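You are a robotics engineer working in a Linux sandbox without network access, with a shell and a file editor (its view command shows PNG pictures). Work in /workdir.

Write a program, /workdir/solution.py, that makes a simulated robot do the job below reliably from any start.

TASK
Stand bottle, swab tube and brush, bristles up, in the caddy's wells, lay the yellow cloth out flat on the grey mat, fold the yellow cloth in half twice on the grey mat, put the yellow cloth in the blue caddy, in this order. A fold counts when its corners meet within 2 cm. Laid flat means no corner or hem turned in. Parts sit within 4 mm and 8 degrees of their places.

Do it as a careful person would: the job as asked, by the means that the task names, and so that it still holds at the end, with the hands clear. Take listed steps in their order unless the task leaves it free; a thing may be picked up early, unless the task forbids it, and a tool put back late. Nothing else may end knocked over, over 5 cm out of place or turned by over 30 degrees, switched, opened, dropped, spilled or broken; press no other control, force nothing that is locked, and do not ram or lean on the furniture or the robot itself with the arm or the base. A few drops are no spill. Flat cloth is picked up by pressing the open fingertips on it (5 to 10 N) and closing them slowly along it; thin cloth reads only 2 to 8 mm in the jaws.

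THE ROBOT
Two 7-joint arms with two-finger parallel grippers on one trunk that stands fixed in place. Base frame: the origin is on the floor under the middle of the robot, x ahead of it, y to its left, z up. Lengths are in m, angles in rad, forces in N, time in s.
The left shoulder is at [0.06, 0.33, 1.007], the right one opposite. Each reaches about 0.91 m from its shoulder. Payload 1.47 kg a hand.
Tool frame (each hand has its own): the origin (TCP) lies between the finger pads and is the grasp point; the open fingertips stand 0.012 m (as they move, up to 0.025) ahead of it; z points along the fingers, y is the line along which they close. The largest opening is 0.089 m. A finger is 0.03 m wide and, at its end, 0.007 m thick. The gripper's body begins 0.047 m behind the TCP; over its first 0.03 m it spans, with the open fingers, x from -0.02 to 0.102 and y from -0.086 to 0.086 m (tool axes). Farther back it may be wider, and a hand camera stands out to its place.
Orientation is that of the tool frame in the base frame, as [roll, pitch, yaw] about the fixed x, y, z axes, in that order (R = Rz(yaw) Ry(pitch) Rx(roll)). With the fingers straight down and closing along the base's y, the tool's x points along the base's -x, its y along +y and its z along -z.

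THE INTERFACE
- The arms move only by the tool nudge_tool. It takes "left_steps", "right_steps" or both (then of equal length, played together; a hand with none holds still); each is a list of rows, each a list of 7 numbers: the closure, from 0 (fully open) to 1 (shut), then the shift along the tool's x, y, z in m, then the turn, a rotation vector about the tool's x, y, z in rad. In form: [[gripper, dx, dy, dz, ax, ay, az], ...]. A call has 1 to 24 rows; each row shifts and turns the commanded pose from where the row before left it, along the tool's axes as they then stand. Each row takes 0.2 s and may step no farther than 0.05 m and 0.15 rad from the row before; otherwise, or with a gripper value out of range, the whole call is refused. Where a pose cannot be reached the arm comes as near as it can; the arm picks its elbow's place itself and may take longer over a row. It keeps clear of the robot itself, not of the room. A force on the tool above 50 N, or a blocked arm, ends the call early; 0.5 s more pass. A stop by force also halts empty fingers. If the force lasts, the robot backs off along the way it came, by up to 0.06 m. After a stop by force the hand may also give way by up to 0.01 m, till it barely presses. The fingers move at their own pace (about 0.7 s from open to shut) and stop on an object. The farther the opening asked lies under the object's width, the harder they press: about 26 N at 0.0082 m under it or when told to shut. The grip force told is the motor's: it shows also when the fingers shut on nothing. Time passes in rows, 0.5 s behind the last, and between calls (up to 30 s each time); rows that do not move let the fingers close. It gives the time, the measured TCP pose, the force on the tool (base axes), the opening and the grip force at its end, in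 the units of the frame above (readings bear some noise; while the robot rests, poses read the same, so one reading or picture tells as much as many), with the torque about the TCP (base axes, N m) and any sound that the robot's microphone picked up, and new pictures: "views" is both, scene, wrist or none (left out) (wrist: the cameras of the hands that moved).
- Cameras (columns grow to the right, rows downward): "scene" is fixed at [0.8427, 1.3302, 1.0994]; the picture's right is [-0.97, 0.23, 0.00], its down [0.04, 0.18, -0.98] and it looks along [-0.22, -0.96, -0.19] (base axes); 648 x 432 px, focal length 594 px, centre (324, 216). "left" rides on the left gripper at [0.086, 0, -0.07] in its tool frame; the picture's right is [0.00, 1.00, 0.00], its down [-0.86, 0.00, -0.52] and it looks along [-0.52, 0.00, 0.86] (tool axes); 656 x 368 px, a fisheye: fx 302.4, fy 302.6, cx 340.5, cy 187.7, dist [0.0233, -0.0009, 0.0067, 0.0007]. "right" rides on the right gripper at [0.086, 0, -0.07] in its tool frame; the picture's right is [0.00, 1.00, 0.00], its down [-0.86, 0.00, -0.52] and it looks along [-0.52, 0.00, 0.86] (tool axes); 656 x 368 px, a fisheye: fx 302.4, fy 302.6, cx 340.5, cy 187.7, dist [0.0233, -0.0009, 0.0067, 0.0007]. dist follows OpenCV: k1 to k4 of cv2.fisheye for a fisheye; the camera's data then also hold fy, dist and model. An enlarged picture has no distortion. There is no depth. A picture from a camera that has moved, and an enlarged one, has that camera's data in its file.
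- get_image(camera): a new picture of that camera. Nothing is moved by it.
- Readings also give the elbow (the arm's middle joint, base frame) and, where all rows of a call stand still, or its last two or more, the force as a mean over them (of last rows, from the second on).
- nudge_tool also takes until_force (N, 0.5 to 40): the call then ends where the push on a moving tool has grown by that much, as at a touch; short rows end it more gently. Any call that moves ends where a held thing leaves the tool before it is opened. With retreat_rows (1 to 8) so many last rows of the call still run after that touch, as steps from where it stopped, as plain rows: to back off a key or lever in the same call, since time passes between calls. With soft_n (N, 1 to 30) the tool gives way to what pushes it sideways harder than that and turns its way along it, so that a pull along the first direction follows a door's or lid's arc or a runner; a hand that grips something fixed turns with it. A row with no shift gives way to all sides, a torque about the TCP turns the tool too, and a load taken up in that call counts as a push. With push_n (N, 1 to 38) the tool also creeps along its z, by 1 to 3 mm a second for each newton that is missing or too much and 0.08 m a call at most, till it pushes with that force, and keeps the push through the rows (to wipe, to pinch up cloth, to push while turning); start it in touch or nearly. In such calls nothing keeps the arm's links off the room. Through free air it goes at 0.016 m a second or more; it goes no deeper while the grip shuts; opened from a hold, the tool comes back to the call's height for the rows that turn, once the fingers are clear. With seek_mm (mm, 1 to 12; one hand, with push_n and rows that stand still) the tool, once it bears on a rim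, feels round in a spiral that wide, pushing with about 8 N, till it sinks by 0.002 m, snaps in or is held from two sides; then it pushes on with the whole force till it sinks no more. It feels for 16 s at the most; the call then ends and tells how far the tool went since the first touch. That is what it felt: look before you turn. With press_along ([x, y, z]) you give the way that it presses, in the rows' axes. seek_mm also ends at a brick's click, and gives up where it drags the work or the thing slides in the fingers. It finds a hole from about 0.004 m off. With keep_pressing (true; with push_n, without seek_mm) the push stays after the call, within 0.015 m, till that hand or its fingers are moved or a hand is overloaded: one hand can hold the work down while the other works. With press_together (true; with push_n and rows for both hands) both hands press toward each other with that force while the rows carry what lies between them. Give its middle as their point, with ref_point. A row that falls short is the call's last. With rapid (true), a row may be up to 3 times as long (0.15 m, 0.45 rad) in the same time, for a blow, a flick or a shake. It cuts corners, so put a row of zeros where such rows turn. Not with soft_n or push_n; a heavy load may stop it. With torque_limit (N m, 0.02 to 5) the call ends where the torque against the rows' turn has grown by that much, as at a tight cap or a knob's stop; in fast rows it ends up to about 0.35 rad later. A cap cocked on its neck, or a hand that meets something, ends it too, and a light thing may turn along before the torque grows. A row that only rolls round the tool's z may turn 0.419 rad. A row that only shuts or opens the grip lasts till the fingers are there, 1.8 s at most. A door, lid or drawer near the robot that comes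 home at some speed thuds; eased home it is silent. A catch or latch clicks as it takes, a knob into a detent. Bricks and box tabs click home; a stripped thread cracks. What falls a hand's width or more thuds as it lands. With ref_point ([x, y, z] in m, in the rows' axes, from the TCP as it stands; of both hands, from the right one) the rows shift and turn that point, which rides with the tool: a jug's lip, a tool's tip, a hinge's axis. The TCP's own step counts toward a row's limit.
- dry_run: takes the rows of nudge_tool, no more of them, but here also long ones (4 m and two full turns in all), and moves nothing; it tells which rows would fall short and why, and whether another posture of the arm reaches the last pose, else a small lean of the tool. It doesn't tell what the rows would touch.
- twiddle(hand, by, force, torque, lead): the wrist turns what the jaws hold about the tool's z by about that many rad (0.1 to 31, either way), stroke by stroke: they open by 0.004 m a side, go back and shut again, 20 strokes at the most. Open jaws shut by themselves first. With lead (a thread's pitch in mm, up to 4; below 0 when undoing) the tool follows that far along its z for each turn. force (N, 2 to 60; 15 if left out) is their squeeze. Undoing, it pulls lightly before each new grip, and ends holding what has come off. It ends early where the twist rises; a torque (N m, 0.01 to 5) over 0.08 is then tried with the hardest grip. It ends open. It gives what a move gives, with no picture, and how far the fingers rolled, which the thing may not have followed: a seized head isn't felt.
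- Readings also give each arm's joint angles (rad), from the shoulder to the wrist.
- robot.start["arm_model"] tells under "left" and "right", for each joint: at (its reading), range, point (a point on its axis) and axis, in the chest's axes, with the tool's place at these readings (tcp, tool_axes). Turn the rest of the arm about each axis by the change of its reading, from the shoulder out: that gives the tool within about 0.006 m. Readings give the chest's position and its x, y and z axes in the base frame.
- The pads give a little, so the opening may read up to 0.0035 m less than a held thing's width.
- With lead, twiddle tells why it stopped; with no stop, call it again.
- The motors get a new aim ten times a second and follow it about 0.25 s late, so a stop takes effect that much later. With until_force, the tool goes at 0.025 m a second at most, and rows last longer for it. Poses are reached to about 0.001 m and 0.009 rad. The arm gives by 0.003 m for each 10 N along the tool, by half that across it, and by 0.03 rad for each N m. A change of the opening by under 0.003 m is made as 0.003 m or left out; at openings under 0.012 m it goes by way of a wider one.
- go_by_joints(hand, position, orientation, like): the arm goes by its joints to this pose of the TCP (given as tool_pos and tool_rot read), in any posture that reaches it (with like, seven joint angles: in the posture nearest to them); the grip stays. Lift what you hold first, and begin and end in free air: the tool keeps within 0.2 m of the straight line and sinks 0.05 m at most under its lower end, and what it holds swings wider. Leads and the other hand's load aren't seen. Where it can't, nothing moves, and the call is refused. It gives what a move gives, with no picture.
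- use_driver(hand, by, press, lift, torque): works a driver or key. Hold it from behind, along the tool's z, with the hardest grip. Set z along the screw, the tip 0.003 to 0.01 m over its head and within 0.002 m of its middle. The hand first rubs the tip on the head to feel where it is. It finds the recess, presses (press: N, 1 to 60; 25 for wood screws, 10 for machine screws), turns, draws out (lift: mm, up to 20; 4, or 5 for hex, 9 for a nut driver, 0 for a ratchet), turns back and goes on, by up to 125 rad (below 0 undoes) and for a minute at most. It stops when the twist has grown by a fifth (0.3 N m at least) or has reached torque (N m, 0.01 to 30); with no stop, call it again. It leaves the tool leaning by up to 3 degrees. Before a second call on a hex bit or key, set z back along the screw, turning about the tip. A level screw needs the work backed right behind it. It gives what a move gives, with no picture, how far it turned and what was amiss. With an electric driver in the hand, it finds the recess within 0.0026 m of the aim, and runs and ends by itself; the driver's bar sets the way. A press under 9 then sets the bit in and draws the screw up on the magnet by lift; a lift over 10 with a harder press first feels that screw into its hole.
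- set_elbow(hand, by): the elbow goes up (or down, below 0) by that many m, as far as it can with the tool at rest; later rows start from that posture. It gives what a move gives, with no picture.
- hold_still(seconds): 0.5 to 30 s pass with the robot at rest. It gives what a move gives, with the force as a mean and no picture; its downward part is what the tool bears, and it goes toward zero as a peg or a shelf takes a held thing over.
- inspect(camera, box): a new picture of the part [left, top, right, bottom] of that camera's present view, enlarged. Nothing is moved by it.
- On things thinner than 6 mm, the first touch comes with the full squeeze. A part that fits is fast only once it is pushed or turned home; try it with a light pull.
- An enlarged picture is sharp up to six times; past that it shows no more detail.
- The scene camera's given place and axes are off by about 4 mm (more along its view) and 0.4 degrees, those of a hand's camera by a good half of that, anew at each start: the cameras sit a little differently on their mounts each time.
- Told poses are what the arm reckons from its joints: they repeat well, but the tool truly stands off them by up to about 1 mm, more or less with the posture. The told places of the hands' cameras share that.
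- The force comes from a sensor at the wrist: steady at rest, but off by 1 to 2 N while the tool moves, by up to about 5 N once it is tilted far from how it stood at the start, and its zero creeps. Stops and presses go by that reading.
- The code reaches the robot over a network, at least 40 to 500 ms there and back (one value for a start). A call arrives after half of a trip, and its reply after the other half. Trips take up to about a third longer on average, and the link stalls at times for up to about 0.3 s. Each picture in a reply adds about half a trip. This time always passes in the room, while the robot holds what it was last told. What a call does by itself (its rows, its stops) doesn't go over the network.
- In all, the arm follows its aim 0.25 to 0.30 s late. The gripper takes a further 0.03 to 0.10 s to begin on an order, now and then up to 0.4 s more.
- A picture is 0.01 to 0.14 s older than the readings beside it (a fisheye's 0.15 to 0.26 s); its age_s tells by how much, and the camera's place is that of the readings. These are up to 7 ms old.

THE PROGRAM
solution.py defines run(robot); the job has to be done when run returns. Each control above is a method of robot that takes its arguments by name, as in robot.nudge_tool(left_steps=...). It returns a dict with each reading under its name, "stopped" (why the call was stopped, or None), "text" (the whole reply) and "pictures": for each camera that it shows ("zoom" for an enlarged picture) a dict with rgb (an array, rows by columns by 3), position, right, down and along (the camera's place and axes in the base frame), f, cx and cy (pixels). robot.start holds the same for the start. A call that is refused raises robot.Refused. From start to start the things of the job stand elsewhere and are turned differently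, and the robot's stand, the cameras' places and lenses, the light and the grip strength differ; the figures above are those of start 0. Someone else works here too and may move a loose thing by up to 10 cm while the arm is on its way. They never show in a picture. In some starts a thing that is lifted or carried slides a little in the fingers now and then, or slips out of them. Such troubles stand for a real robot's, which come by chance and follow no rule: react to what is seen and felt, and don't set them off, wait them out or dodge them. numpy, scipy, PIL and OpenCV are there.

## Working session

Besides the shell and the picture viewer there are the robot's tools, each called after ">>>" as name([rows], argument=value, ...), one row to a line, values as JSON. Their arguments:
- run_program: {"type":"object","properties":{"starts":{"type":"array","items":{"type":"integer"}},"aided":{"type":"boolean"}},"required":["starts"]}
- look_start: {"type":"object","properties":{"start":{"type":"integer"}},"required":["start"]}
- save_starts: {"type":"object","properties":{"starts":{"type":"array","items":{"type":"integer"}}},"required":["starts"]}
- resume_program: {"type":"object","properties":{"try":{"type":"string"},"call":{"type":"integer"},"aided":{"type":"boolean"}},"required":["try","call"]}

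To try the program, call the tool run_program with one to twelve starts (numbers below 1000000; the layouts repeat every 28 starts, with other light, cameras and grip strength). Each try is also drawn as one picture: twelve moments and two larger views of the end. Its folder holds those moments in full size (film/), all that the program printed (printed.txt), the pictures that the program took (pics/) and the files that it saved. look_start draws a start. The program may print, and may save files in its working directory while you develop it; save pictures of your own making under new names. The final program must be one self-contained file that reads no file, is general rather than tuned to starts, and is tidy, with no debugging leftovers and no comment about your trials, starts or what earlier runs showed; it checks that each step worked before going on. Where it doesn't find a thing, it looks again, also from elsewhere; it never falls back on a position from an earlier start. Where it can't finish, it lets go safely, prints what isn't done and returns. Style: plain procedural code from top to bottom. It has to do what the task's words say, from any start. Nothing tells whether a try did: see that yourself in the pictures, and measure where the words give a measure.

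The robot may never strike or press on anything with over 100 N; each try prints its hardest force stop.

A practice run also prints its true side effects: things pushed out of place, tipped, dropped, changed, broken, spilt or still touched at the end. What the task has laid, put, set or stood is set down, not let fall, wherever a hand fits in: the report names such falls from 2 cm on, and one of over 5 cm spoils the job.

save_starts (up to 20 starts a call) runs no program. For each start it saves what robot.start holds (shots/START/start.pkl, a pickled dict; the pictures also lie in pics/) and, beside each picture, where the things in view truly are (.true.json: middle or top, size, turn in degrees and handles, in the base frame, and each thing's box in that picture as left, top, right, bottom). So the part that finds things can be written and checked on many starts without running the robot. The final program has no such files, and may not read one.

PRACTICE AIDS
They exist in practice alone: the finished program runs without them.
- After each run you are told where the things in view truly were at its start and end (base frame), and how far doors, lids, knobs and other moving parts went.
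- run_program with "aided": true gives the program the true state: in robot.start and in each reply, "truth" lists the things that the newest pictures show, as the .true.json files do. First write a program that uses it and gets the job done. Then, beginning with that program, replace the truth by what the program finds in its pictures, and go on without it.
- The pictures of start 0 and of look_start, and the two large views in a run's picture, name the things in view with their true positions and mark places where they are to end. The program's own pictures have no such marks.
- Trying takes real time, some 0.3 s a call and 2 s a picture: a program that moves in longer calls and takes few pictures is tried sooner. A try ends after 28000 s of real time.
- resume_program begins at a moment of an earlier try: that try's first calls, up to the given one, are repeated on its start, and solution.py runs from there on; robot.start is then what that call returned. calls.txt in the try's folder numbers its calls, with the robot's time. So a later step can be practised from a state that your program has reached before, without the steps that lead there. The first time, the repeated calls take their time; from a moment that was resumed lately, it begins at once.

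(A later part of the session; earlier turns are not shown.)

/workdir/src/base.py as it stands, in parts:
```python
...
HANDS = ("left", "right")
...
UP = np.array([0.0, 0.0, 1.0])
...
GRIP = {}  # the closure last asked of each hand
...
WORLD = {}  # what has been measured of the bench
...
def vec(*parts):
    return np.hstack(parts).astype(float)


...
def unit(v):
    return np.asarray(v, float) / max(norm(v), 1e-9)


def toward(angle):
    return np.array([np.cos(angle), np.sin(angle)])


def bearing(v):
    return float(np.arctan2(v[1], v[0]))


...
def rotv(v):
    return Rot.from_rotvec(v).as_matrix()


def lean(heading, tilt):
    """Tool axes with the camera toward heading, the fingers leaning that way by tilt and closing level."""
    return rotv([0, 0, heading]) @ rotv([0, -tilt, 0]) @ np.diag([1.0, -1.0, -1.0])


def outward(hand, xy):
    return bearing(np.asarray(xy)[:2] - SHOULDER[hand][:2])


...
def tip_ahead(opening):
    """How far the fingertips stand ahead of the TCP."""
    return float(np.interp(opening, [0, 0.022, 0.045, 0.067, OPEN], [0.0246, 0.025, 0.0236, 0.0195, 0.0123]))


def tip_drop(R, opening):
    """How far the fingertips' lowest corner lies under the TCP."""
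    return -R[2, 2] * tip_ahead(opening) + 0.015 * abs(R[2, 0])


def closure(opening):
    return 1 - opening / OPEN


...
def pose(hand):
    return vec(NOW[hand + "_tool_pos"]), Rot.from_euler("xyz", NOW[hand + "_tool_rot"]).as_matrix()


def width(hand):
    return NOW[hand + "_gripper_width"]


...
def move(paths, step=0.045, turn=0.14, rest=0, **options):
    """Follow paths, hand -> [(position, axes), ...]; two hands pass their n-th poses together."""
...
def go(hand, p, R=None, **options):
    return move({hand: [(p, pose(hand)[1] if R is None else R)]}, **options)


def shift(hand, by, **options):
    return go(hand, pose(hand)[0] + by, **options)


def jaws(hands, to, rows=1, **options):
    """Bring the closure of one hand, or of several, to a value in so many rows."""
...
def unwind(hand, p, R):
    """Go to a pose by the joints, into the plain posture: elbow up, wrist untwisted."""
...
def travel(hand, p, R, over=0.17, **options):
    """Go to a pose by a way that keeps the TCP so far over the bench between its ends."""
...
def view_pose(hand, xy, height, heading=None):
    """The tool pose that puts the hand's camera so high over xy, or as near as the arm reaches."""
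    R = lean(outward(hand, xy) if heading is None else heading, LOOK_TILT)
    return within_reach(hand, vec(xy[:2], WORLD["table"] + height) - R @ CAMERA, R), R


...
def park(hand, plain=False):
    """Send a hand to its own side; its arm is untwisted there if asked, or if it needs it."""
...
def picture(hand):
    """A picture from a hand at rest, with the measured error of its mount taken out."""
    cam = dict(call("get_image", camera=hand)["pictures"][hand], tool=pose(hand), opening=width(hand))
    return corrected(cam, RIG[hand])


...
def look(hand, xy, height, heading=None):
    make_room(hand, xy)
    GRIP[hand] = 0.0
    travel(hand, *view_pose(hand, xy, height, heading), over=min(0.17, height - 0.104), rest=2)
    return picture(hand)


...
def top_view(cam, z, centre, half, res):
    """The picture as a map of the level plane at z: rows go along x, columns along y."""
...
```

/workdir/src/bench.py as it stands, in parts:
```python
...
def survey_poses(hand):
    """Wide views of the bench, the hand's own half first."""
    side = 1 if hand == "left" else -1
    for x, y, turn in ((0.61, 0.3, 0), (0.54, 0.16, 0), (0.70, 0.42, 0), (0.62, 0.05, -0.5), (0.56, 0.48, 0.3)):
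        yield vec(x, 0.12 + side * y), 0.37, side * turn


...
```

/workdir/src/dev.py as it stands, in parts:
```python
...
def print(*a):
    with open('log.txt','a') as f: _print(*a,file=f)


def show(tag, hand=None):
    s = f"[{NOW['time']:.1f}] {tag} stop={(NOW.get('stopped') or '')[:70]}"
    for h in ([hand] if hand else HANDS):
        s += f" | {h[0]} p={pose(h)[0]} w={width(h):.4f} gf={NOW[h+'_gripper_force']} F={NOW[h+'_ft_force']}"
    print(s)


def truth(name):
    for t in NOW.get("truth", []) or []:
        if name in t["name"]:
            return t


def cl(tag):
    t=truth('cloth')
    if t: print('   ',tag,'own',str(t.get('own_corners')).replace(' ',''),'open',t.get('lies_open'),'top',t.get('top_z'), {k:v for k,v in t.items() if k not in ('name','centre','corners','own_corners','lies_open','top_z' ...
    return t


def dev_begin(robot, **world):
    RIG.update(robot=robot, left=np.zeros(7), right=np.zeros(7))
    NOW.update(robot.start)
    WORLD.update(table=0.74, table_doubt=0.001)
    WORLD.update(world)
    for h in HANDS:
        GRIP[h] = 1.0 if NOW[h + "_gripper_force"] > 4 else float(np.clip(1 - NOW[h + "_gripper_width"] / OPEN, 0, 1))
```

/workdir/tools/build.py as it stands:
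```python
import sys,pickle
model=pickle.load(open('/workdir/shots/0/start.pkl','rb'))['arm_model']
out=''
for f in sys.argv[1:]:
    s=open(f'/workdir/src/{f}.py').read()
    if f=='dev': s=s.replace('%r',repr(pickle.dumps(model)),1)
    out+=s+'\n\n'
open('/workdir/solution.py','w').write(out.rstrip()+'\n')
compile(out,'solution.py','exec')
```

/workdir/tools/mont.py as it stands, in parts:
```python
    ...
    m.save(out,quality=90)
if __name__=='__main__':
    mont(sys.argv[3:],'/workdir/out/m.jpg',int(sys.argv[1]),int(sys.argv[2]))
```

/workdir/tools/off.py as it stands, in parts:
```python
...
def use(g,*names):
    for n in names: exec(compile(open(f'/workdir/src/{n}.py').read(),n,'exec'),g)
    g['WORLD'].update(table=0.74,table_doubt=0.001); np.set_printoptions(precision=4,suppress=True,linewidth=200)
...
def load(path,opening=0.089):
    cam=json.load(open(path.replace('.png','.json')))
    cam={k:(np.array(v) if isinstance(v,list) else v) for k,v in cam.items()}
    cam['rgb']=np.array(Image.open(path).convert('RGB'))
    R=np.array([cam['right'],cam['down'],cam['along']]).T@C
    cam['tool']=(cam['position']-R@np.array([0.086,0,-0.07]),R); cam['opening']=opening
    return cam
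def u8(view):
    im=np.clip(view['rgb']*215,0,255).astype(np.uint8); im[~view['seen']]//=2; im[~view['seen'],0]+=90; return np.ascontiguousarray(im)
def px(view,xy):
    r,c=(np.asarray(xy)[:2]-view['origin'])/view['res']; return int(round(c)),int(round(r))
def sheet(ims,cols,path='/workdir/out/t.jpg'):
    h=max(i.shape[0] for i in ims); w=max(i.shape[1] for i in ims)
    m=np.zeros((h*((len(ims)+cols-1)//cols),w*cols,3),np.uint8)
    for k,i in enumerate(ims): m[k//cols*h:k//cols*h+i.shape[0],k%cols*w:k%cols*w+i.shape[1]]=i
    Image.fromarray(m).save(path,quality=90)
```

View /workdir/out/m.jpg

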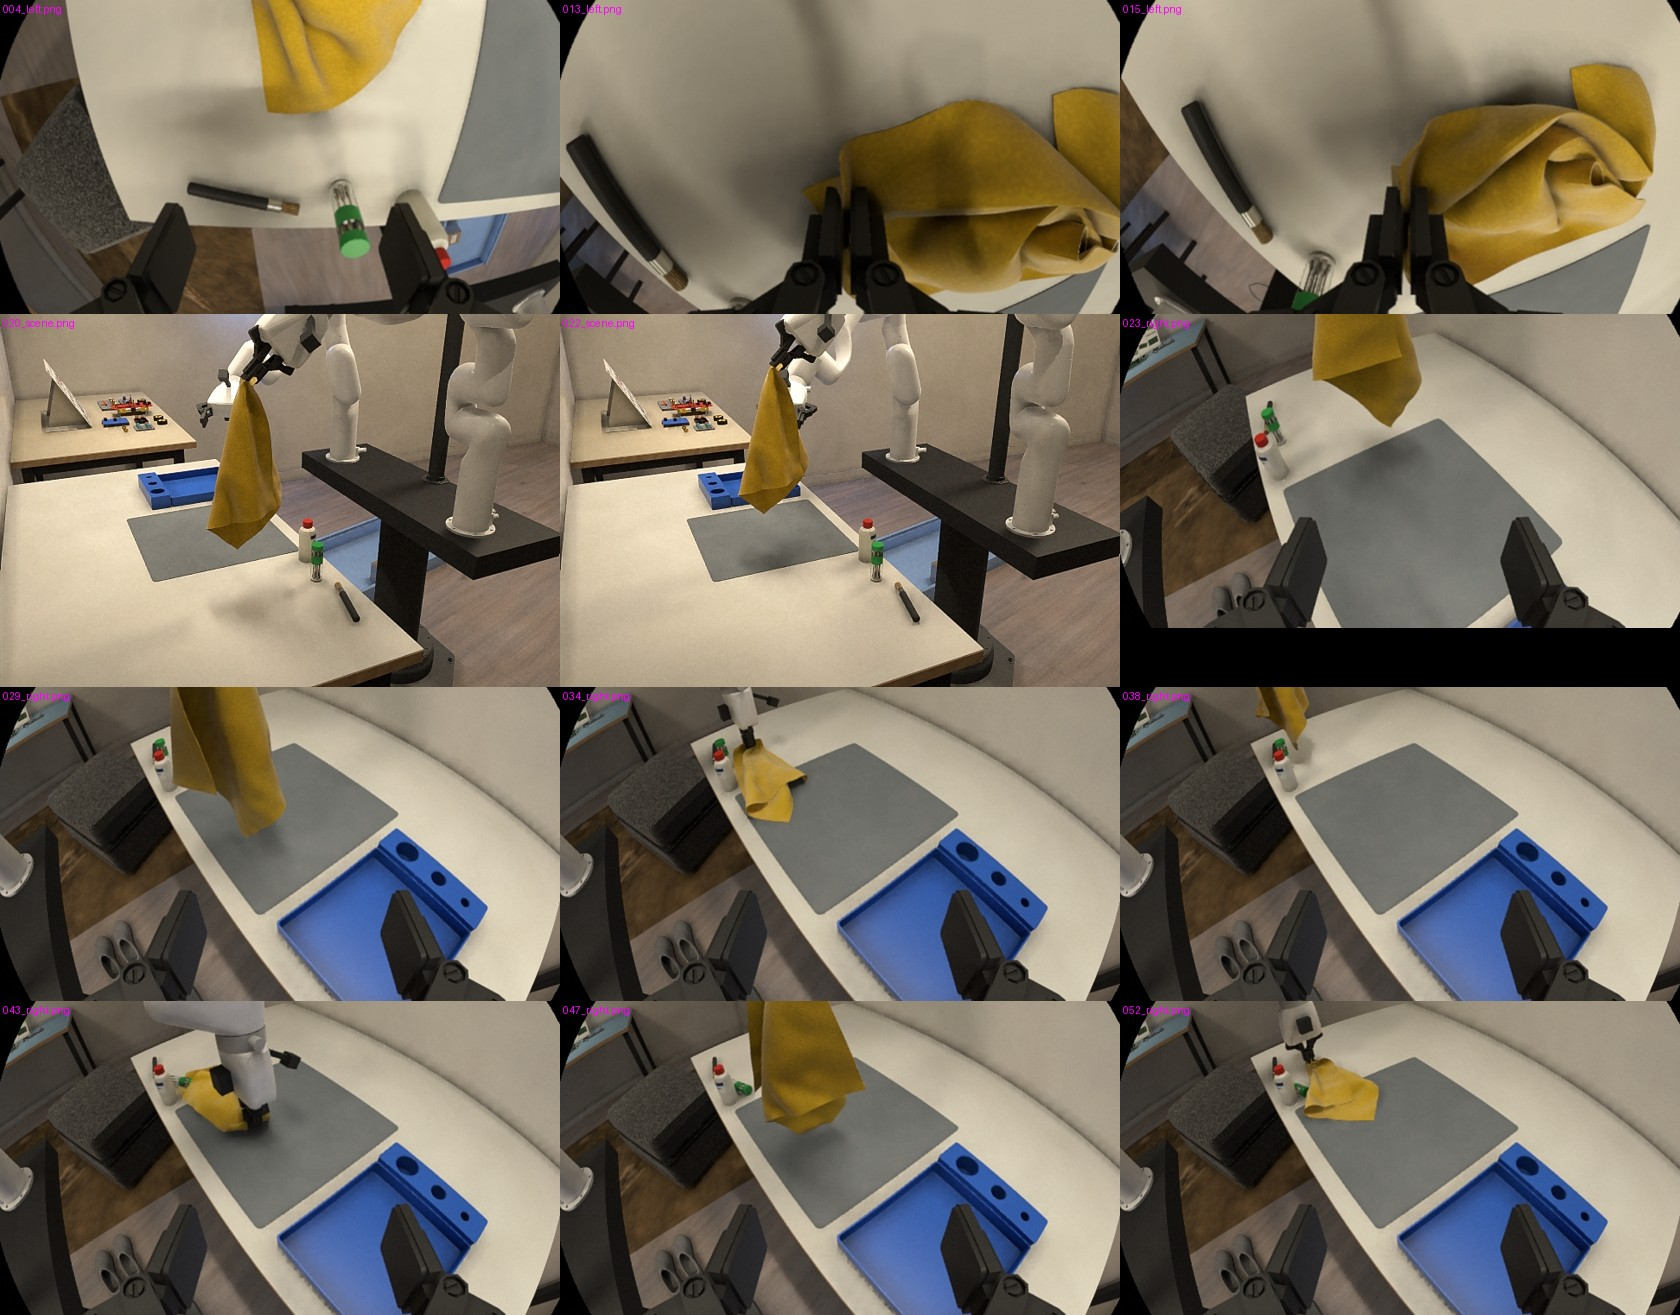

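```bash
cd /workdir; cat > src/c1.py <<'E'
def pinch(hand, xy, heading, tilt, opening, push=7, rows=8):
    R = lean(heading, tilt)
    GRIP[hand] = closure(opening)
    p = vec(xy - tip_ahead(opening) * R[:2, 2], WORLD["table"] + tip_drop(R, opening))
    travel(hand, p + 0.03 * UP, R, over=0.15)
    go(hand, p - 0.006 * UP, R, step=0.005, until_force=3); show('touch', hand)
    press = {"push_n": push, "press_along": (-UP @ R).tolist()}
    jaws(hand, GRIP[hand], rows=2, **press)
    jaws(hand, 1.0, rows=rows, **press); show('pinch', hand)
    shift(hand, 0.03 * UP); show('up', hand)
    return width(hand) > 0.0012

def snap(hand, xy, tag, height=0.37):
    cam = look(hand, xy, height)
    t = cl(tag)
    _pk.dump((cam, t, {h: pose(h) for h in HANDS}), open(f'snap_{tag}.pkl', 'wb'))
    return cam

def run(robot):
    dev_begin(robot)
    t0=_tm.time()
    c=truth('cloth')
    for hand in HANDS:
        unwind(hand, *view_pose(hand, *next(survey_poses(hand))))
    picture('left'); c=cl('start')
    k=np.array(c['own_corners'][3])[:2]; d=unit(np.array(c['centre'])[:2]-k)
    for ins,op in [(0.02,0.032),(0.027,0.04),(0.035,0.049)]:
        ok=pinch('left',k+ins*d,bearing(d)+np.pi/2,0,op); picture('left'); c=cl(f'pinch {ins}')
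        if ok: break
        k=np.array(c['own_corners'][3])[:2]
    h0=bearing(d)+np.pi/2
    go('left',vec(0.68,0.40,1.0),step=0.03)
    for n,yaw in enumerate([0,-np.pi/2,np.pi/2]):
        out=lambda p,t: rotv(t*vec(toward(outward('left',p)-np.pi/2),0))
        R=lean(yaw,0)
        a=vec(0.63,0.25,1.15); b=vec(0.64,-0.06,1.14)
        move({'left':[(a,out(a,0.5)@R)]},step=0.03); 
        park('right')
        move({'left':[(b,out(b,0.8)@R)]},step=0.03,rest=3); show('hang','left')
        way=[(vec(0.64,-0.02,1.05),0.6),(vec(0.64,0.10,0.92),0.3),(vec(0.64,0.33,0.79),0),(vec(0.64,0.36,0.785),0)]
        move({'left':[(p,out(p,t)@R) for p,t in way]},step=0.02); show('laid','left')
        snap('right',vec(0.64,0.06),f'{n}')
        park('right')
    print(_tm.time()-t0)
E
python3 tools/build.py base bench dev c1
```

```text
(no output)
```

>>> run_program(starts=[1,3,7,9,10,12,16,22], aided=true)

```text
start 1: the program ran to its end; ended at 90 s after 35 calls; force stops 0; side effects: kit cloth is still touched; picture: runs/020_start1/film.png
truly, at the start (base frame, m): flux cleaner bottle middle [0.534, 0.335, 0.79], turned 116.0 degrees; swab tube middle [0.517, 0.615, 0.784], turned 92.0 degrees; flux brush middle [0.568, 0.497, 0.747], turned 179.0 degrees; yellow cloth middle [0.766, 0.458, 0.759], its own corners [[0.808, 0.498, 0.741], [0.788, 0.351, 0.741], [0.794, 0.365, 0.743], [0.644, 0.544, 0.741]], 33% lying open; grey mat top [0.71, 0.13, 0.742], turned -90.0 degrees; blue caddy top [0.647, -0.19, 0.744], turned -90.0 degrees; blue caddy middle [0.675, -0.19, 0.76], turned -90.0 degrees
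truly, at the end (base frame, m): flux cleaner bottle middle [0.534, 0.335, 0.79], turned 116.0 degrees; swab tube middle [0.517, 0.615, 0.784], turned 92.0 degrees; flux brush middle [0.526, 0.497, 0.748], turned 179.0 degrees; yellow cloth middle [0.557, 0.467, 0.814], its own corners [[0.535, 0.481, 0.745], [0.654, 0.355, 0.757], [0.574, 0.455, 0.754], [0.52, 0.507, 0.97]], 33% lying open; grey mat top [0.71, 0.13, 0.742], turned -90.0 degrees; blue caddy top [0.647, -0.19, 0.744], turned -90.0 degrees; blue caddy middle [0.675, -0.19, 0.76], turned -90.0 degrees

start 3: the program ran to its end; ended at 98 s after 35 calls; force stops 0; side effects: kit cloth is still touched; picture: runs/020_start3/film.png
truly, at the start (base frame, m): flux cleaner bottle middle [0.563, 0.304, 0.79], turned -87.0 degrees; swab tube middle [0.536, 0.381, 0.784], turned -85.0 degrees; flux brush middle [0.551, 0.483, 0.747], turned 177.0 degrees; yellow cloth middle [0.779, 0.399, 0.758], its own corners [[0.813, 0.425, 0.741], [0.849, 0.359, 0.76], [0.834, 0.333, 0.768], [0.655, 0.467, 0.741]], 29% lying open; grey mat top [0.71, 0.08, 0.742], turned -90.0 degrees; blue caddy top [0.647, -0.24, 0.744], turned -90.0 degrees; blue caddy middle [0.675, -0.24, 0.76], turned -90.0 degrees
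truly, at the end (base frame, m): flux cleaner bottle middle [0.563, 0.304, 0.79], turned -87.0 degrees; swab tube middle [0.535, 0.381, 0.784], turned -84.0 degrees; flux brush middle [0.514, 0.485, 0.748], turned 177.0 degrees; yellow cloth middle [0.57, 0.463, 0.825], its own corners [[0.522, 0.514, 0.755], [0.675, 0.349, 0.744], [0.599, 0.459, 0.77], [0.525, 0.514, 0.97]], 31% lying open; grey mat top [0.71, 0.08, 0.742], turned -90.0 degrees; blue caddy top [0.647, -0.24, 0.744], turned -90.0 degrees; blue caddy middle [0.675, -0.24, 0.76], turned -90.0 degrees

start 7: the program ran to its end; ended at 101 s after 35 calls; force stops 0; side effects: kit brush on the floor; kit cloth is still touched; picture: runs/020_start7/film.png
truly, at the start (base frame, m): flux cleaner bottle middle [0.537, 0.303, 0.79], turned -100.0 degrees; swab tube middle [0.56, 0.393, 0.784], turned -103.0 degrees; flux brush middle [0.549, 0.502, 0.747], turned 166.0 degrees; yellow cloth middle [0.773, 0.41, 0.759], its own corners [[0.795, 0.468, 0.741], [0.843, 0.36, 0.741], [0.84, 0.365, 0.768], [0.649, 0.47, 0.741]], 27% lying open; grey mat top [0.71, 0.08, 0.742], turned -90.0 degrees; blue caddy top [0.647, -0.24, 0.744], turned -90.0 degrees; blue caddy middle [0.675, -0.24, 0.76], turned -90.0 degrees
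truly, at the end (base frame, m): flux cleaner bottle middle [0.537, 0.303, 0.79], turned -100.0 degrees; swab tube middle [0.522, 0.501, 0.753], turned -37.0 degrees; flux brush middle [0.153, 0.718, 0.013], turned 69.0 degrees; yellow cloth middle [0.547, 0.454, 0.813], its own corners [[0.525, 0.475, 0.753], [0.649, 0.318, 0.745], [0.546, 0.49, 0.749], [0.517, 0.505, 0.969]], 36% lying open; grey mat top [0.71, 0.08, 0.742], turned -90.0 degrees; blue caddy top [0.647, -0.24, 0.744], turned -90.0 degrees; blue caddy middle [0.675, -0.24, 0.76], turned -90.0 degrees

start 9: the program ran to its end; ended at 98 s after 35 calls; force stops 0; side effects: kit cloth is still touched; picture: runs/020_start9/film.png
truly, at the start (base frame, m): flux cleaner bottle middle [0.569, 0.391, 0.79], turned -27.0 degrees; swab tube middle [0.647, 0.572, 0.784], turned 139.0 degrees; flux brush middle [0.547, 0.562, 0.747], turned 166.0 degrees; yellow cloth middle [0.757, 0.437, 0.757], its own corners [[0.787, 0.457, 0.741], [0.84, 0.391, 0.741], [0.821, 0.367, 0.744], [0.612, 0.475, 0.741]], 32% lying open; grey mat top [0.71, 0.13, 0.742], turned -90.0 degrees; blue caddy top [0.647, -0.19, 0.744], turned -90.0 degrees
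truly, at the end (base frame, m): flux cleaner bottle middle [0.569, 0.391, 0.79], turned -27.0 degrees; swab tube middle [0.647, 0.572, 0.784], turned 139.0 degrees; flux brush middle [0.546, 0.562, 0.748], turned 166.0 degrees; yellow cloth middle [0.58, 0.458, 0.829], its own corners [[0.51, 0.526, 0.754], [0.716, 0.377, 0.748], [0.55, 0.38, 0.76], [0.518, 0.506, 0.972]], 35% lying open; grey mat top [0.71, 0.13, 0.742], turned -90.0 degrees; blue caddy top [0.647, -0.19, 0.744], turned -90.0 degrees; blue caddy middle [0.675, -0.19, 0.76], turned -90.0 degrees

start 10: the program ran to its end; ended at 107 s after 35 calls; force stops 0; side effects: kit cloth is still touched; picture: runs/020_start10/film.png
truly, at the start (base frame, m): flux cleaner bottle middle [0.585, 0.326, 0.79], turned -139.0 degrees; swab tube middle [0.52, 0.325, 0.784], turned -142.0 degrees; flux brush middle [0.531, 0.466, 0.747], turned -180.0 degrees; yellow cloth middle [0.758, 0.416, 0.758], its own corners [[0.783, 0.445, 0.743], [0.829, 0.37, 0.741], [0.82, 0.353, 0.776], [0.625, 0.468, 0.741]], 31% lying open; grey mat top [0.71, 0.08, 0.742], turned -90.0 degrees; blue caddy top [0.647, -0.24, 0.744], turned -90.0 degrees; blue caddy middle [0.675, -0.24, 0.76], turned -90.0 degrees
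truly, at the end (base frame, m): flux cleaner bottle middle [0.545, 0.392, 0.76], turned 175.0 degrees; swab tube middle [0.52, 0.325, 0.784], turned -142.0 degrees; flux brush middle [0.496, 0.465, 0.748], turned -180.0 degrees; yellow cloth middle [0.543, 0.465, 0.825], its own corners [[0.608, 0.508, 0.753], [0.588, 0.335, 0.741], [0.493, 0.407, 0.754], [0.529, 0.507, 0.975]], 23% lying open; grey mat top [0.71, 0.08, 0.742], turned -90.0 degrees; blue caddy top [0.647, -0.24, 0.744], turned -90.0 degrees; blue caddy middle [0.675, -0.24, 0.76], turned -90.0 degrees

start 12: the program ran to its end; ended at 102 s after 35 calls; force stops 0; side effects: kit cloth is still touched; picture: runs/020_start12/film.png
truly, at the start (base frame, m): flux cleaner bottle middle [0.53, 0.317, 0.79], turned 17.0 degrees; swab tube middle [0.594, 0.556, 0.784], turned 33.0 degrees; flux brush middle [0.556, 0.453, 0.747], turned 169.0 degrees; yellow cloth middle [0.773, 0.393, 0.757], its own corners [[0.794, 0.423, 0.741], [0.851, 0.365, 0.741], [0.825, 0.318, 0.752], [0.646, 0.465, 0.741]], 31% lying open; grey mat top [0.71, 0.08, 0.742], turned -90.0 degrees; blue caddy top [0.647, -0.24, 0.744], turned -90.0 degrees
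truly, at the end (base frame, m): flux cleaner bottle middle [0.53, 0.317, 0.79], turned 17.0 degrees; swab tube middle [0.594, 0.556, 0.784], turned 33.0 degrees; flux brush middle [0.5, 0.464, 0.747], turned -11.0 degrees; yellow cloth middle [0.543, 0.442, 0.816], its own corners [[0.524, 0.423, 0.768], [0.631, 0.296, 0.744], [0.44, 0.437, 0.737], [0.52, 0.507, 0.971]], 32% lying open; grey mat top [0.71, 0.08, 0.742], turned -90.0 degrees; blue caddy top [0.647, -0.24, 0.744], turned -90.0 degrees; blue caddy middle [0.675, -0.24, 0.76], turned -90.0 degrees

start 16: the program ran to its end; ended at 92 s after 35 calls; force stops 0; side effects: kit swabs on the floor; kit cloth is still touched; picture: runs/020_start16/film.png
truly, at the start (base frame, m): flux cleaner bottle middle [0.545, 0.336, 0.79], turned -172.0 degrees; swab tube middle [0.537, 0.407, 0.784], turned -26.0 degrees; flux brush middle [0.556, 0.541, 0.747], turned 168.0 degrees; yellow cloth middle [0.804, 0.421, 0.758], its own corners [[0.835, 0.461, 0.741], [0.889, 0.349, 0.741], [0.857, 0.342, 0.757], [0.671, 0.48, 0.741]], 34% lying open; grey mat top [0.71, 0.13, 0.742], turned -90.0 degrees; blue caddy top [0.647, -0.19, 0.744], turned -90.0 degrees
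truly, at the end (base frame, m): flux cleaner bottle middle [0.545, 0.336, 0.79], turned -172.0 degrees; swab tube middle [0.311, 0.853, 0.018], turned 20.0 degrees; flux brush middle [0.532, 0.547, 0.748], turned -12.0 degrees; yellow cloth middle [0.542, 0.462, 0.822], its own corners [[0.568, 0.543, 0.756], [0.611, 0.324, 0.741], [0.456, 0.477, 0.726], [0.527, 0.508, 0.974]], 21% lying open; grey mat top [0.71, 0.13, 0.742], turned -90.0 degrees; blue caddy top [0.647, -0.19, 0.744], turned -90.0 degrees; blue caddy middle [0.675, -0.19, 0.76], turned -90.0 degrees

start 22: the program ran to its end; ended at 101 s after 35 calls; force stops 0; side effects: kit cloth is still touched; picture: runs/020_start22/film.png
truly, at the start (base frame, m): flux cleaner bottle middle [0.509, 0.312, 0.79], turned 45.0 degrees; swab tube middle [0.691, 0.524, 0.784], turned 52.0 degrees; flux brush middle [0.538, 0.463, 0.747], turned 176.0 degrees; yellow cloth middle [0.779, 0.403, 0.757], its own corners [[0.805, 0.424, 0.741], [0.87, 0.33, 0.741], [0.835, 0.332, 0.75], [0.646, 0.465, 0.741]], 33% lying open; grey mat top [0.71, 0.08, 0.742], turned -90.0 degrees; blue caddy top [0.647, -0.24, 0.744], turned -90.0 degrees
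truly, at the end (base frame, m): flux cleaner bottle middle [0.509, 0.312, 0.79], turned 45.0 degrees; swab tube middle [0.691, 0.524, 0.784], turned 52.0 degrees; flux brush middle [0.502, 0.465, 0.748], turned 176.0 degrees; yellow cloth middle [0.546, 0.449, 0.812], its own corners [[0.509, 0.443, 0.747], [0.65, 0.323, 0.741], [0.537, 0.401, 0.747], [0.513, 0.506, 0.968]], 35% lying open; grey mat top [0.71, 0.08, 0.742], turned -90.0 degrees; blue caddy top [0.647, -0.24, 0.744], turned -90.0 degrees; blue caddy middle [0.675, -0.24, 0.76], turned -90.0 degrees
```

```bash
cd /workdir; for s in 1 3 7 9 10 12 16 22; do echo == $s; grep -v park runs/020_start$s/log.txt | head -12 | cut -c1-190; done; ls runs/020_start1 runs/020_start1/pics
```

```text
== 1
    start own [[0.808,0.498,0.741],[0.788,0.351,0.741],[0.794,0.365,0.743],[0.644,0.544,0.741]] open 0.33 top 0.796 
[13.2] touch stop=stopped in row 8 (left hand): the force on the tool changed by as much | l p=[0.6603 0.5328 0.7675] w=0.0317 gf=0.4 F=[0.0, -0.1, 0.8]
[17.4] pinch stop= | l p=[0.6617 0.5326 0.767 ] w=0.0026 gf=28.2 F=[0.8, 0.3, 6.7]
[18.3] up stop= | l p=[0.6604 0.5316 0.7921] w=0.0026 gf=28.3 F=[0.3, -0.3, 0.5]
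    pinch 0.02 own [[0.809,0.503,0.741],[0.788,0.35,0.741],[0.795,0.363,0.743],[0.655,0.536,0.758]] open 0.35 top 0.795 
[28.0] hang stop= | l p=[ 0.64   -0.06    1.1404] w=0.0026 gf=28.3 F=[0.2, 0.6, 0.1]
[35.2] laid stop= | l p=[0.6394 0.3589 0.7846] w=0.0026 gf=28.6 F=[-0.1, -0.4, 0.4]
    0 own [[0.538,0.513,0.757],[0.652,0.298,0.749],[0.514,0.374,0.761],[0.519,0.506,0.97]] open 0.4 top 0.994 
[49.6] hang stop= | l p=[ 0.6407 -0.0603  1.1391] w=0.0026 gf=28.0 F=[-0.2, 0.0, -0.1]
[56.9] laid stop= | l p=[0.6382 0.3607 0.7856] w=0.0026 gf=27.9 F=[-0.4, -0.2, 0.6]
    1 own [[0.591,0.464,0.757],[0.67,0.37,0.741],[0.478,0.44,0.735],[0.519,0.505,0.971]] open 0.26 top 0.995 
[72.8] hang stop= | l p=[ 0.6411 -0.0603  1.1397] w=0.0026 gf=28.2 F=[0.0, 0.4, 0.5]
== 3
    start own [[0.813,0.425,0.741],[0.849,0.359,0.76],[0.834,0.333,0.768],[0.655,0.467,0.741]] open 0.29 top 0.785 
[13.8] touch stop=stopped in row 8 (left hand): the force on the tool changed by as much | l p=[0.6728 0.4573 0.7667] w=0.0320 gf=0.1 F=[0.2, 0.0, 1.0]
[18.9] pinch stop= | l p=[0.6734 0.4583 0.7664] w=0.0023 gf=27.7 F=[-0.8, 0.8, 6.8]
[20.0] up stop= | l p=[0.6728 0.4571 0.7918] w=0.0023 gf=28.1 F=[-0.2, 0.0, 0.1]
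    pinch 0.02 own [[0.812,0.425,0.741],[0.849,0.359,0.76],[0.832,0.332,0.77],[0.667,0.468,0.752]] open 0.31 top 0.785 
[30.9] hang stop= | l p=[ 0.6397 -0.0596  1.1402] w=0.0023 gf=28.3 F=[-0.1, 0.4, -0.3]
[38.6] laid stop= | l p=[0.639  0.3609 0.7862] w=0.0023 gf=27.7 F=[0.2, -0.2, 0.1]
    0 own [[0.521,0.519,0.762],[0.676,0.343,0.745],[0.508,0.367,0.773],[0.527,0.511,0.971]] open 0.37 top 0.995 
[54.1] hang stop= | l p=[ 0.64   -0.0593  1.1418] w=0.0023 gf=28.3 F=[-0.2, 0.3, -0.4]
[61.8] laid stop= | l p=[0.6398 0.361  0.7868] w=0.0023 gf=28.1 F=[0.3, -0.2, 0.5]
    1 own [[0.598,0.488,0.759],[0.697,0.425,0.741],[0.456,0.436,0.744],[0.524,0.513,0.971]] open 0.27 top 0.994 
[79.2] hang stop= | l p=[ 0.6401 -0.0599  1.1404] w=0.0020 gf=28.3 F=[-0.1, 0.2, -0.3]
== 7
    start own [[0.795,0.468,0.741],[0.843,0.36,0.741],[0.84,0.365,0.768],[0.649,0.47,0.741]] open 0.27 top 0.795 
[15.1] touch stop=stopped in row 8 (left hand): the force on the tool changed by as much | l p=[0.6671 0.4618 0.7665] w=0.0321 gf=0.6 F=[-0.3, -0.4, 1.1]
[18.9] pinch stop= | l p=[0.6691 0.4618 0.7663] w=0.0024 gf=15.9 F=[-0.4, -0.7, 7.6]
[20.1] up stop= | l p=[0.6672 0.4615 0.7913] w=0.0024 gf=15.6 F=[0.1, -0.1, 0.1]
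    pinch 0.02 own [[0.795,0.468,0.741],[0.843,0.36,0.741],[0.839,0.363,0.77],[0.661,0.462,0.758]] open 0.27 top 0.795 
[31.3] hang stop= | l p=[ 0.6393 -0.0599  1.1394] w=0.0024 gf=15.8 F=[-0.2, -0.6, -0.5]
[38.9] laid stop= | l p=[0.6377 0.3582 0.7838] w=0.0024 gf=15.9 F=[-0.2, -0.4, -0.2]
    0 own [[0.536,0.538,0.744],[0.646,0.317,0.746],[0.487,0.433,0.741],[0.517,0.505,0.971]] open 0.33 top 0.995 
[56.9] hang stop= | l p=[ 0.6409 -0.0605  1.1402] w=0.0024 gf=15.5 F=[-0.3, -1.1, -0.3]
[64.4] laid stop= | l p=[0.6368 0.358  0.7842] w=0.0024 gf=15.5 F=[0.2, -0.5, -0.2]
    1 own [[0.587,0.529,0.752],[0.586,0.275,0.743],[0.58,0.54,0.741],[0.518,0.506,0.969]] open 0.26 top 0.994 
[82.3] hang stop= | l p=[ 0.641  -0.0605  1.1397] w=0.0024 gf=15.6 F=[0.0, -0.9, -0.3]
== 9
    start own [[0.787,0.457,0.741],[0.84,0.391,0.741],[0.821,0.367,0.744],[0.612,0.475,0.741]] open 0.32 top 0.79 
[14.5] touch stop=stopped in row 8 (left hand): the force on the tool changed by as much | l p=[0.6318 0.4706 0.7664] w=0.0317 gf=0.7 F=[-0.3, 0.1, 0.8]
[19.3] pinch stop= | l p=[0.6328 0.4707 0.7659] w=0.0029 gf=16.9 F=[0.3, -0.4, 6.6]
[20.4] up stop= | l p=[0.6311 0.4705 0.7915] w=0.0029 gf=16.5 F=[-0.2, 0.1, -0.1]
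    pinch 0.02 own [[0.787,0.457,0.741],[0.84,0.391,0.741],[0.821,0.368,0.743],[0.626,0.472,0.759]] open 0.33 top 0.789 
[31.0] hang stop= | l p=[ 0.6387 -0.0599  1.1395] w=0.0023 gf=17.0 F=[-0.3, 0.1, -0.6]
[38.7] laid stop= | l p=[0.64   0.359  0.7845] w=0.0023 gf=17.2 F=[0.0, 0.0, -0.3]
    0 own [[0.52,0.503,0.747],[0.634,0.284,0.747],[0.455,0.483,0.717],[0.519,0.505,0.972]] open 0.35 top 0.997 
[55.6] hang stop= | l p=[ 0.638  -0.0601  1.1404] w=0.0023 gf=17.0 F=[-0.3, 0.2, -0.3]
[63.2] laid stop= | l p=[0.6409 0.3608 0.7849] w=0.0023 gf=17.0 F=[0.0, 0.1, 0.2]
    1 own [[0.605,0.529,0.765],[0.654,0.312,0.741],[0.515,0.449,0.741],[0.517,0.507,0.972]] open 0.2 top 0.997 
[80.2] hang stop= | l p=[ 0.6415 -0.0601  1.1397] w=0.0023 gf=16.8 F=[-0.4, 0.5, -0.4]
== 10
    start own [[0.783,0.445,0.743],[0.829,0.37,0.741],[0.82,0.353,0.776],[0.625,0.468,0.741]] open 0.31 top 0.793 
[15.9] touch stop=stopped in row 8 (left hand): the force on the tool changed by as much | l p=[0.6443 0.4612 0.7661] w=0.0315 gf=0.0 F=[0.0, 0.4, 1.5]
[20.7] pinch stop= | l p=[0.6454 0.461  0.7657] w=0.0024 gf=24.9 F=[-0.5, 0.8, 7.1]
[22.0] up stop= | l p=[0.6436 0.461  0.7915] w=0.0024 gf=24.8 F=[-0.2, -0.2, 0.0]
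    pinch 0.02 own [[0.783,0.445,0.742],[0.829,0.37,0.741],[0.817,0.35,0.777],[0.641,0.472,0.756]] open 0.31 top 0.793 
[34.3] hang stop= | l p=[ 0.6413 -0.0598  1.1407] w=0.0024 gf=24.4 F=[0.0, 0.5, -2.3]
[42.2] laid stop= | l p=[0.6396 0.357  0.783 ] w=0.0024 gf=25.0 F=[0.0, -0.3, -0.2]
    0 own [[0.512,0.526,0.755],[0.627,0.356,0.744],[0.464,0.5,0.73],[0.527,0.51,0.977]] open 0.28 top 1.0 
[58.9] hang stop= | l p=[ 0.6379 -0.0598  1.1389] w=0.0024 gf=25.0 F=[0.3, 0.4, -2.1]
[66.8] laid stop= | l p=[0.6412 0.3615 0.7886] w=0.0024 gf=24.8 F=[0.5, 0.8, 5.5]
    1 own [[0.536,0.362,0.787],[0.655,0.319,0.745],[0.532,0.495,0.741],[0.526,0.507,0.972]] open 0.3 top 0.996 
[85.5] hang stop= | l p=[ 0.6382 -0.0605  1.1415] w=0.0024 gf=25.0 F=[0.2, 0.2, -2.6]
== 12
    start own [[0.794,0.423,0.741],[0.851,0.365,0.741],[0.825,0.318,0.752],[0.646,0.465,0.741]] open 0.31 top 0.79 
[13.9] touch stop=stopped in row 8 (left hand): the force on the tool changed by as much | l p=[0.664  0.4559 0.766 ] w=0.0321 gf=0.0 F=[0.2, 0.3, 0.9]
[23.2] pinch stop= | l p=[0.6662 0.4553 0.766 ] w=0.0027 gf=7.0 F=[0.9, -0.4, 6.0]
[24.9] up stop= | l p=[0.6632 0.4559 0.7894] w=0.0027 gf=7.0 F=[0.2, -0.1, -0.2]
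    pinch 0.02 own [[0.794,0.424,0.741],[0.851,0.365,0.741],[0.817,0.314,0.749],[0.658,0.462,0.756]] open 0.31 top 0.79 
[35.7] hang stop= | l p=[ 0.6378 -0.0601  1.1406] w=0.0027 gf=7.3 F=[0.2, -0.1, -0.5]
[44.0] laid stop= | l p=[0.6387 0.3595 0.786 ] w=0.0027 gf=7.0 F=[0.0, -0.4, 0.0]
    0 own [[0.542,0.504,0.742],[0.62,0.306,0.744],[0.461,0.471,0.73],[0.521,0.509,0.973]] open 0.31 top 0.996 
[59.9] hang stop= | l p=[ 0.64   -0.0601  1.1382] w=0.0027 gf=7.4 F=[0.0, -0.2, -0.3]
[67.3] laid stop= | l p=[0.6391 0.361  0.7855] w=0.0027 gf=7.6 F=[0.3, -0.5, 0.0]
    1 own [[0.556,0.47,0.746],[0.602,0.318,0.746],[0.559,0.549,0.743],[0.519,0.508,0.972]] open 0.27 top 0.994 
[83.8] hang stop= | l p=[ 0.64   -0.0606  1.1409] w=0.0027 gf=7.2 F=[0.0, 0.0, 0.0]
== 16
    start own [[0.835,0.461,0.741],[0.889,0.349,0.741],[0.857,0.342,0.757],[0.671,0.48,0.741]] open 0.34 top 0.79 
[14.0] touch stop=stopped in row 8 (left hand): the force on the tool changed by as much | l p=[0.6896 0.472  0.7672] w=0.0319 gf=0.0 F=[-0.1, 0.0, 0.6]
[17.5] pinch stop= | l p=[0.6903 0.4723 0.7665] w=0.0023 gf=28.1 F=[-0.9, 0.2, 6.9]
[18.5] up stop= | l p=[0.6896 0.4711 0.7916] w=0.0023 gf=27.7 F=[0.1, 0.0, 0.2]
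    pinch 0.02 own [[0.835,0.462,0.741],[0.889,0.349,0.741],[0.85,0.335,0.752],[0.686,0.482,0.756]] open 0.36 top 0.791 
[28.7] hang stop= | l p=[ 0.6392 -0.0602  1.1405] w=0.0023 gf=27.7 F=[-0.1, -0.6, -0.3]
[36.2] laid stop= | l p=[0.6378 0.3607 0.7865] w=0.0023 gf=27.8 F=[0.0, -0.4, 0.1]
    0 own [[0.644,0.515,0.767],[0.668,0.366,0.741],[0.394,0.468,0.74],[0.525,0.51,0.975]] open 0.29 top 0.998 
[51.1] hang stop= | l p=[ 0.6395 -0.0597  1.1412] w=0.0023 gf=28.1 F=[0.0, -0.5, -0.1]
[58.5] laid stop= | l p=[0.6387 0.3579 0.7825] w=0.0023 gf=28.2 F=[0.1, -0.1, -0.2]
    1 own [[0.558,0.552,0.75],[0.661,0.324,0.746],[0.557,0.521,0.748],[0.528,0.508,0.973]] open 0.26 top 0.998 
[75.0] hang stop= | l p=[ 0.6394 -0.0599  1.1406] w=0.0023 gf=27.8 F=[0.1, -0.4, 0.1]
== 22
    start own [[0.805,0.424,0.741],[0.87,0.33,0.741],[0.835,0.332,0.75],[0.646,0.465,0.741]] open 0.33 top 0.786 
[14.0] touch stop=stopped in row 8 (left hand): the force on the tool changed by as much | l p=[0.6632 0.4572 0.7667] w=0.0319 gf=0.1 F=[0.2, 0.4, 0.8]
[23.7] pinch stop= | l p=[0.6664 0.4566 0.7661] w=0.0029 gf=12.5 F=[-0.7, -0.8, 7.2]
[24.8] up stop= | l p=[0.664  0.4563 0.7916] w=0.0029 gf=12.2 F=[-0.1, 0.0, 0.2]
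    pinch 0.02 own [[0.805,0.424,0.741],[0.87,0.33,0.741],[0.835,0.332,0.749],[0.657,0.455,0.758]] open 0.34 top 0.785 
[35.4] hang stop= | l p=[ 0.6398 -0.0598  1.139 ] w=0.0024 gf=12.5 F=[0.2, 0.2, -0.1]
[42.8] laid stop= | l p=[0.6387 0.3586 0.7832] w=0.0024 gf=12.2 F=[0.1, -0.3, 0.2]
    0 own [[0.517,0.451,0.757],[0.624,0.32,0.748],[0.516,0.405,0.761],[0.515,0.506,0.97]] open 0.33 top 0.993 
[59.6] hang stop= | l p=[ 0.6395 -0.0595  1.139 ] w=0.0024 gf=12.8 F=[0.0, 0.0, -0.3]
[67.0] laid stop= | l p=[0.6411 0.3593 0.785 ] w=0.0024 gf=13.2 F=[-0.1, 0.3, 0.5]
    1 own [[0.595,0.487,0.755],[0.638,0.325,0.743],[0.532,0.442,0.744],[0.514,0.505,0.969]] open 0.27 top 0.993 
[83.8] hang stop= | l p=[ 0.6392 -0.06    1.1408] w=0.0024 gf=13.1 F=[0.0, 0.3, -0.2]
runs/020_start1:
calls.txt
film
film.png
log.txt
pics
printed.txt
snap_0.pkl
snap_1.pkl
snap_2.pkl
solution.py

runs/020_start1/pics:
000_left.json
000_left.png
000_right.json
000_right.png
000_scene.json
000_scene.png
004_left.json
004_left.png
012_left.json
012_left.png
024_right.json
024_right.png
036_right.json
036_right.png
047_right.json
047_right.png
```

```bash
cd /workdir; python3 - <<'E'
s=open('src/c1.py').read()
s=s.replace("    cam = look(hand, xy, height)\n","    GRIP[hand]=0; travel(hand, *view_pose(hand, xy, height), rest=2); cam=picture(hand)\n")
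s=s.replace("enumerate([0,-np.pi/2,np.pi/2])","enumerate([0,-np.pi/2,np.pi/2,0])")
s=s.replace("snap('right',vec(0.64,0.06),f'{n}')","snap('right',vec(0.62,0.04),f'{n}',0.33)")
open('src/c1.py','w').write(s)
E
python3 tools/build.py base bench dev c1
cat > tools/snaps.py <<'E'
import sys,pickle; sys.path.insert(0,'/workdir/tools')
from off import *
use(globals(),'base','bench')
def draw(f,centre=None,half=0.22,res=0.0014):
    cam,t,hands=pickle.load(open(f,'rb'))[:3]
    v=top_view(cam,0.745,centre if centre is not None else t['centre'],half,res)
    im=u8(v)
    for k,c in enumerate(t['own_corners']):
        cv2.circle(im,px(v,c),2,(255,0,0),-1); cv2.putText(im,f"{k}"+(f":{(c[2]-0.741)*1000:.0f}" if c[2]>0.7465 else ''),px(v,c),0,0.4,(0,0,255),1)
    cv2.putText(im,f.split('/')[-2][4:]+' '+f.split('snap_')[-1][:-4]+f" {t['lies_open']}",(2,12),0,0.4,(255,0,255),1)
    return im
if __name__=='__main__':
    cols=int(sys.argv[1]); half=float(sys.argv[2]); res=float(sys.argv[3])
    sheet([draw(f,None,half,res) for f in sys.argv[4:]],cols)
E
```

```text
(no output)
```

>>> run_program(starts=[1,3,9,10,12,22], aided=true)

```text
start 1: the program ran to its end; ended at 91 s after 39 calls; force stops 0; side effects: kit cloth is still touched; picture: runs/021_start1/film.png
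truly, at the start (base frame, m): flux cleaner bottle middle [0.534, 0.335, 0.79], turned 116.0 degrees; swab tube middle [0.517, 0.615, 0.784], turned 92.0 degrees; flux brush middle [0.568, 0.497, 0.747], turned 179.0 degrees; yellow cloth middle [0.766, 0.458, 0.759], its own corners [[0.808, 0.498, 0.741], [0.788, 0.351, 0.741], [0.794, 0.365, 0.743], [0.644, 0.544, 0.741]], 33% lying open; grey mat top [0.71, 0.13, 0.742], turned -90.0 degrees; blue caddy top [0.647, -0.19, 0.744], turned -90.0 degrees; blue caddy middle [0.675, -0.19, 0.76], turned -90.0 degrees
truly, at the end (base frame, m): flux cleaner bottle middle [0.534, 0.335, 0.79], turned 116.0 degrees; swab tube middle [0.517, 0.615, 0.784], turned 92.0 degrees; flux brush middle [0.568, 0.497, 0.747], turned 179.0 degrees; yellow cloth middle [0.574, 0.094, 0.761], its own corners [[0.593, 0.194, 0.76], [0.582, 0.211, 0.744], [0.613, 0.09, 0.743], [0.482, -0.028, 0.786]], 36% lying open; grey mat top [0.71, 0.13, 0.742], turned -90.0 degrees; blue caddy top [0.647, -0.19, 0.744], turned -90.0 degrees; blue caddy middle [0.675, -0.19, 0.76], turned -90.0 degrees

start 3: the program ran to its end; ended at 110 s after 39 calls; force stops 0; side effects: kit cloth is still touched; picture: runs/021_start3/film.png
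truly, at the start (base frame, m): flux cleaner bottle middle [0.563, 0.304, 0.79], turned -87.0 degrees; swab tube middle [0.536, 0.381, 0.784], turned -85.0 degrees; flux brush middle [0.551, 0.483, 0.747], turned 177.0 degrees; yellow cloth middle [0.779, 0.399, 0.758], its own corners [[0.813, 0.425, 0.741], [0.849, 0.359, 0.76], [0.834, 0.333, 0.768], [0.655, 0.467, 0.741]], 29% lying open; grey mat top [0.71, 0.08, 0.742], turned -90.0 degrees; blue caddy top [0.647, -0.24, 0.744], turned -90.0 degrees; blue caddy middle [0.675, -0.24, 0.76], turned -90.0 degrees
truly, at the end (base frame, m): flux cleaner bottle middle [0.563, 0.304, 0.79], turned -87.0 degrees; swab tube middle [0.536, 0.381, 0.784], turned -85.0 degrees; flux brush middle [0.551, 0.483, 0.747], turned 177.0 degrees; yellow cloth middle [0.642, 0.19, 0.756], its own corners [[0.659, 0.142, 0.762], [0.606, 0.056, 0.743], [0.53, 0.148, 0.775], [0.643, 0.369, 0.741]], 45% lying open; grey mat top [0.71, 0.08, 0.742], turned -90.0 degrees; blue caddy top [0.647, -0.24, 0.744], turned -90.0 degrees; blue caddy middle [0.675, -0.24, 0.76], turned -90.0 degrees

start 9: the program ran to its end; ended at 104 s after 39 calls; force stops 0; side effects: kit cloth is still touched; picture: runs/021_start9/film.png
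truly, at the start (base frame, m): flux cleaner bottle middle [0.569, 0.391, 0.79], turned -27.0 degrees; swab tube middle [0.647, 0.572, 0.784], turned 139.0 degrees; flux brush middle [0.547, 0.562, 0.747], turned 166.0 degrees; yellow cloth middle [0.757, 0.437, 0.757], its own corners [[0.787, 0.457, 0.741], [0.84, 0.391, 0.741], [0.821, 0.367, 0.744], [0.612, 0.475, 0.741]], 32% lying open; grey mat top [0.71, 0.13, 0.742], turned -90.0 degrees; blue caddy top [0.647, -0.19, 0.744], turned -90.0 degrees
truly, at the end (base frame, m): flux cleaner bottle middle [0.569, 0.391, 0.79], turned -27.0 degrees; swab tube middle [0.647, 0.572, 0.784], turned 139.0 degrees; flux brush middle [0.547, 0.562, 0.747], turned 166.0 degrees; yellow cloth middle [0.571, 0.113, 0.762], its own corners [[0.573, 0.207, 0.743], [0.602, 0.246, 0.743], [0.656, 0.124, 0.743], [0.48, -0.022, 0.789]], 38% lying open; grey mat top [0.71, 0.13, 0.742], turned -90.0 degrees; blue caddy top [0.647, -0.19, 0.744], turned -90.0 degrees; blue caddy middle [0.675, -0.19, 0.76], turned -90.0 degrees

start 10: the program ran to its end; ended at 118 s after 39 calls; force stops 0; side effects: kit cloth is still touched; picture: runs/021_start10/film.png
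truly, at the start (base frame, m): flux cleaner bottle middle [0.585, 0.326, 0.79], turned -139.0 degrees; swab tube middle [0.52, 0.325, 0.784], turned -142.0 degrees; flux brush middle [0.531, 0.466, 0.747], turned -180.0 degrees; yellow cloth middle [0.758, 0.416, 0.758], its own corners [[0.783, 0.445, 0.743], [0.829, 0.37, 0.741], [0.82, 0.353, 0.776], [0.625, 0.468, 0.741]], 31% lying open; grey mat top [0.71, 0.08, 0.742], turned -90.0 degrees; blue caddy top [0.647, -0.24, 0.744], turned -90.0 degrees; blue caddy middle [0.675, -0.24, 0.76], turned -90.0 degrees
truly, at the end (base frame, m): flux cleaner bottle middle [0.593, 0.387, 0.76], turned 173.0 degrees; swab tube middle [0.52, 0.325, 0.784], turned -142.0 degrees; flux brush middle [0.531, 0.466, 0.747], turned -180.0 degrees; yellow cloth middle [0.643, 0.193, 0.754], its own corners [[0.741, 0.124, 0.743], [0.636, 0.034, 0.743], [0.551, 0.119, 0.743], [0.649, 0.372, 0.754]], 45% lying open; grey mat top [0.71, 0.08, 0.742], turned -90.0 degrees; blue caddy top [0.647, -0.24, 0.744], turned -90.0 degrees; blue caddy middle [0.675, -0.24, 0.76], turned -90.0 degrees

start 12: the program ran to its end; ended at 113 s after 39 calls; force stops 0; side effects: kit cloth is still touched; picture: runs/021_start12/film.png
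truly, at the start (base frame, m): flux cleaner bottle middle [0.53, 0.317, 0.79], turned 17.0 degrees; swab tube middle [0.594, 0.556, 0.784], turned 33.0 degrees; flux brush middle [0.556, 0.453, 0.747], turned 169.0 degrees; yellow cloth middle [0.773, 0.393, 0.757], its own corners [[0.794, 0.423, 0.741], [0.851, 0.365, 0.741], [0.825, 0.318, 0.752], [0.646, 0.465, 0.741]], 31% lying open; grey mat top [0.71, 0.08, 0.742], turned -90.0 degrees; blue caddy top [0.647, -0.24, 0.744], turned -90.0 degrees
truly, at the end (base frame, m): flux cleaner bottle middle [0.53, 0.317, 0.79], turned 17.0 degrees; swab tube middle [0.594, 0.556, 0.784], turned 33.0 degrees; flux brush middle [0.556, 0.453, 0.747], turned 169.0 degrees; yellow cloth middle [0.639, 0.185, 0.754], its own corners [[0.764, 0.131, 0.743], [0.692, 0.008, 0.743], [0.6, 0.113, 0.743], [0.65, 0.361, 0.757]], 57% lying open; grey mat top [0.71, 0.08, 0.742], turned -90.0 degrees; blue caddy top [0.647, -0.24, 0.744], turned -90.0 degrees; blue caddy middle [0.675, -0.24, 0.76], turned -90.0 degrees

start 22: the program ran to its end; ended at 102 s after 39 calls; force stops 0; side effects: kit cloth is still touched; picture: runs/021_start22/film.png
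truly, at the start (base frame, m): flux cleaner bottle middle [0.509, 0.312, 0.79], turned 45.0 degrees; swab tube middle [0.691, 0.524, 0.784], turned 52.0 degrees; flux brush middle [0.538, 0.463, 0.747], turned 176.0 degrees; yellow cloth middle [0.779, 0.403, 0.757], its own corners [[0.805, 0.424, 0.741], [0.87, 0.33, 0.741], [0.835, 0.332, 0.75], [0.646, 0.465, 0.741]], 33% lying open; grey mat top [0.71, 0.08, 0.742], turned -90.0 degrees; blue caddy top [0.647, -0.24, 0.744], turned -90.0 degrees
truly, at the end (base frame, m): flux cleaner bottle middle [0.509, 0.312, 0.79], turned 45.0 degrees; swab tube middle [0.691, 0.524, 0.784], turned 52.0 degrees; flux brush middle [0.538, 0.463, 0.747], turned 176.0 degrees; yellow cloth middle [0.587, 0.113, 0.758], its own corners [[0.555, 0.226, 0.768], [0.639, 0.128, 0.743], [0.576, 0.189, 0.745], [0.489, -0.022, 0.792]], 40% lying open; grey mat top [0.71, 0.08, 0.742], turned -90.0 degrees; blue caddy top [0.647, -0.24, 0.744], turned -90.0 degrees; blue caddy middle [0.675, -0.24, 0.76], turned -90.0 degrees
```

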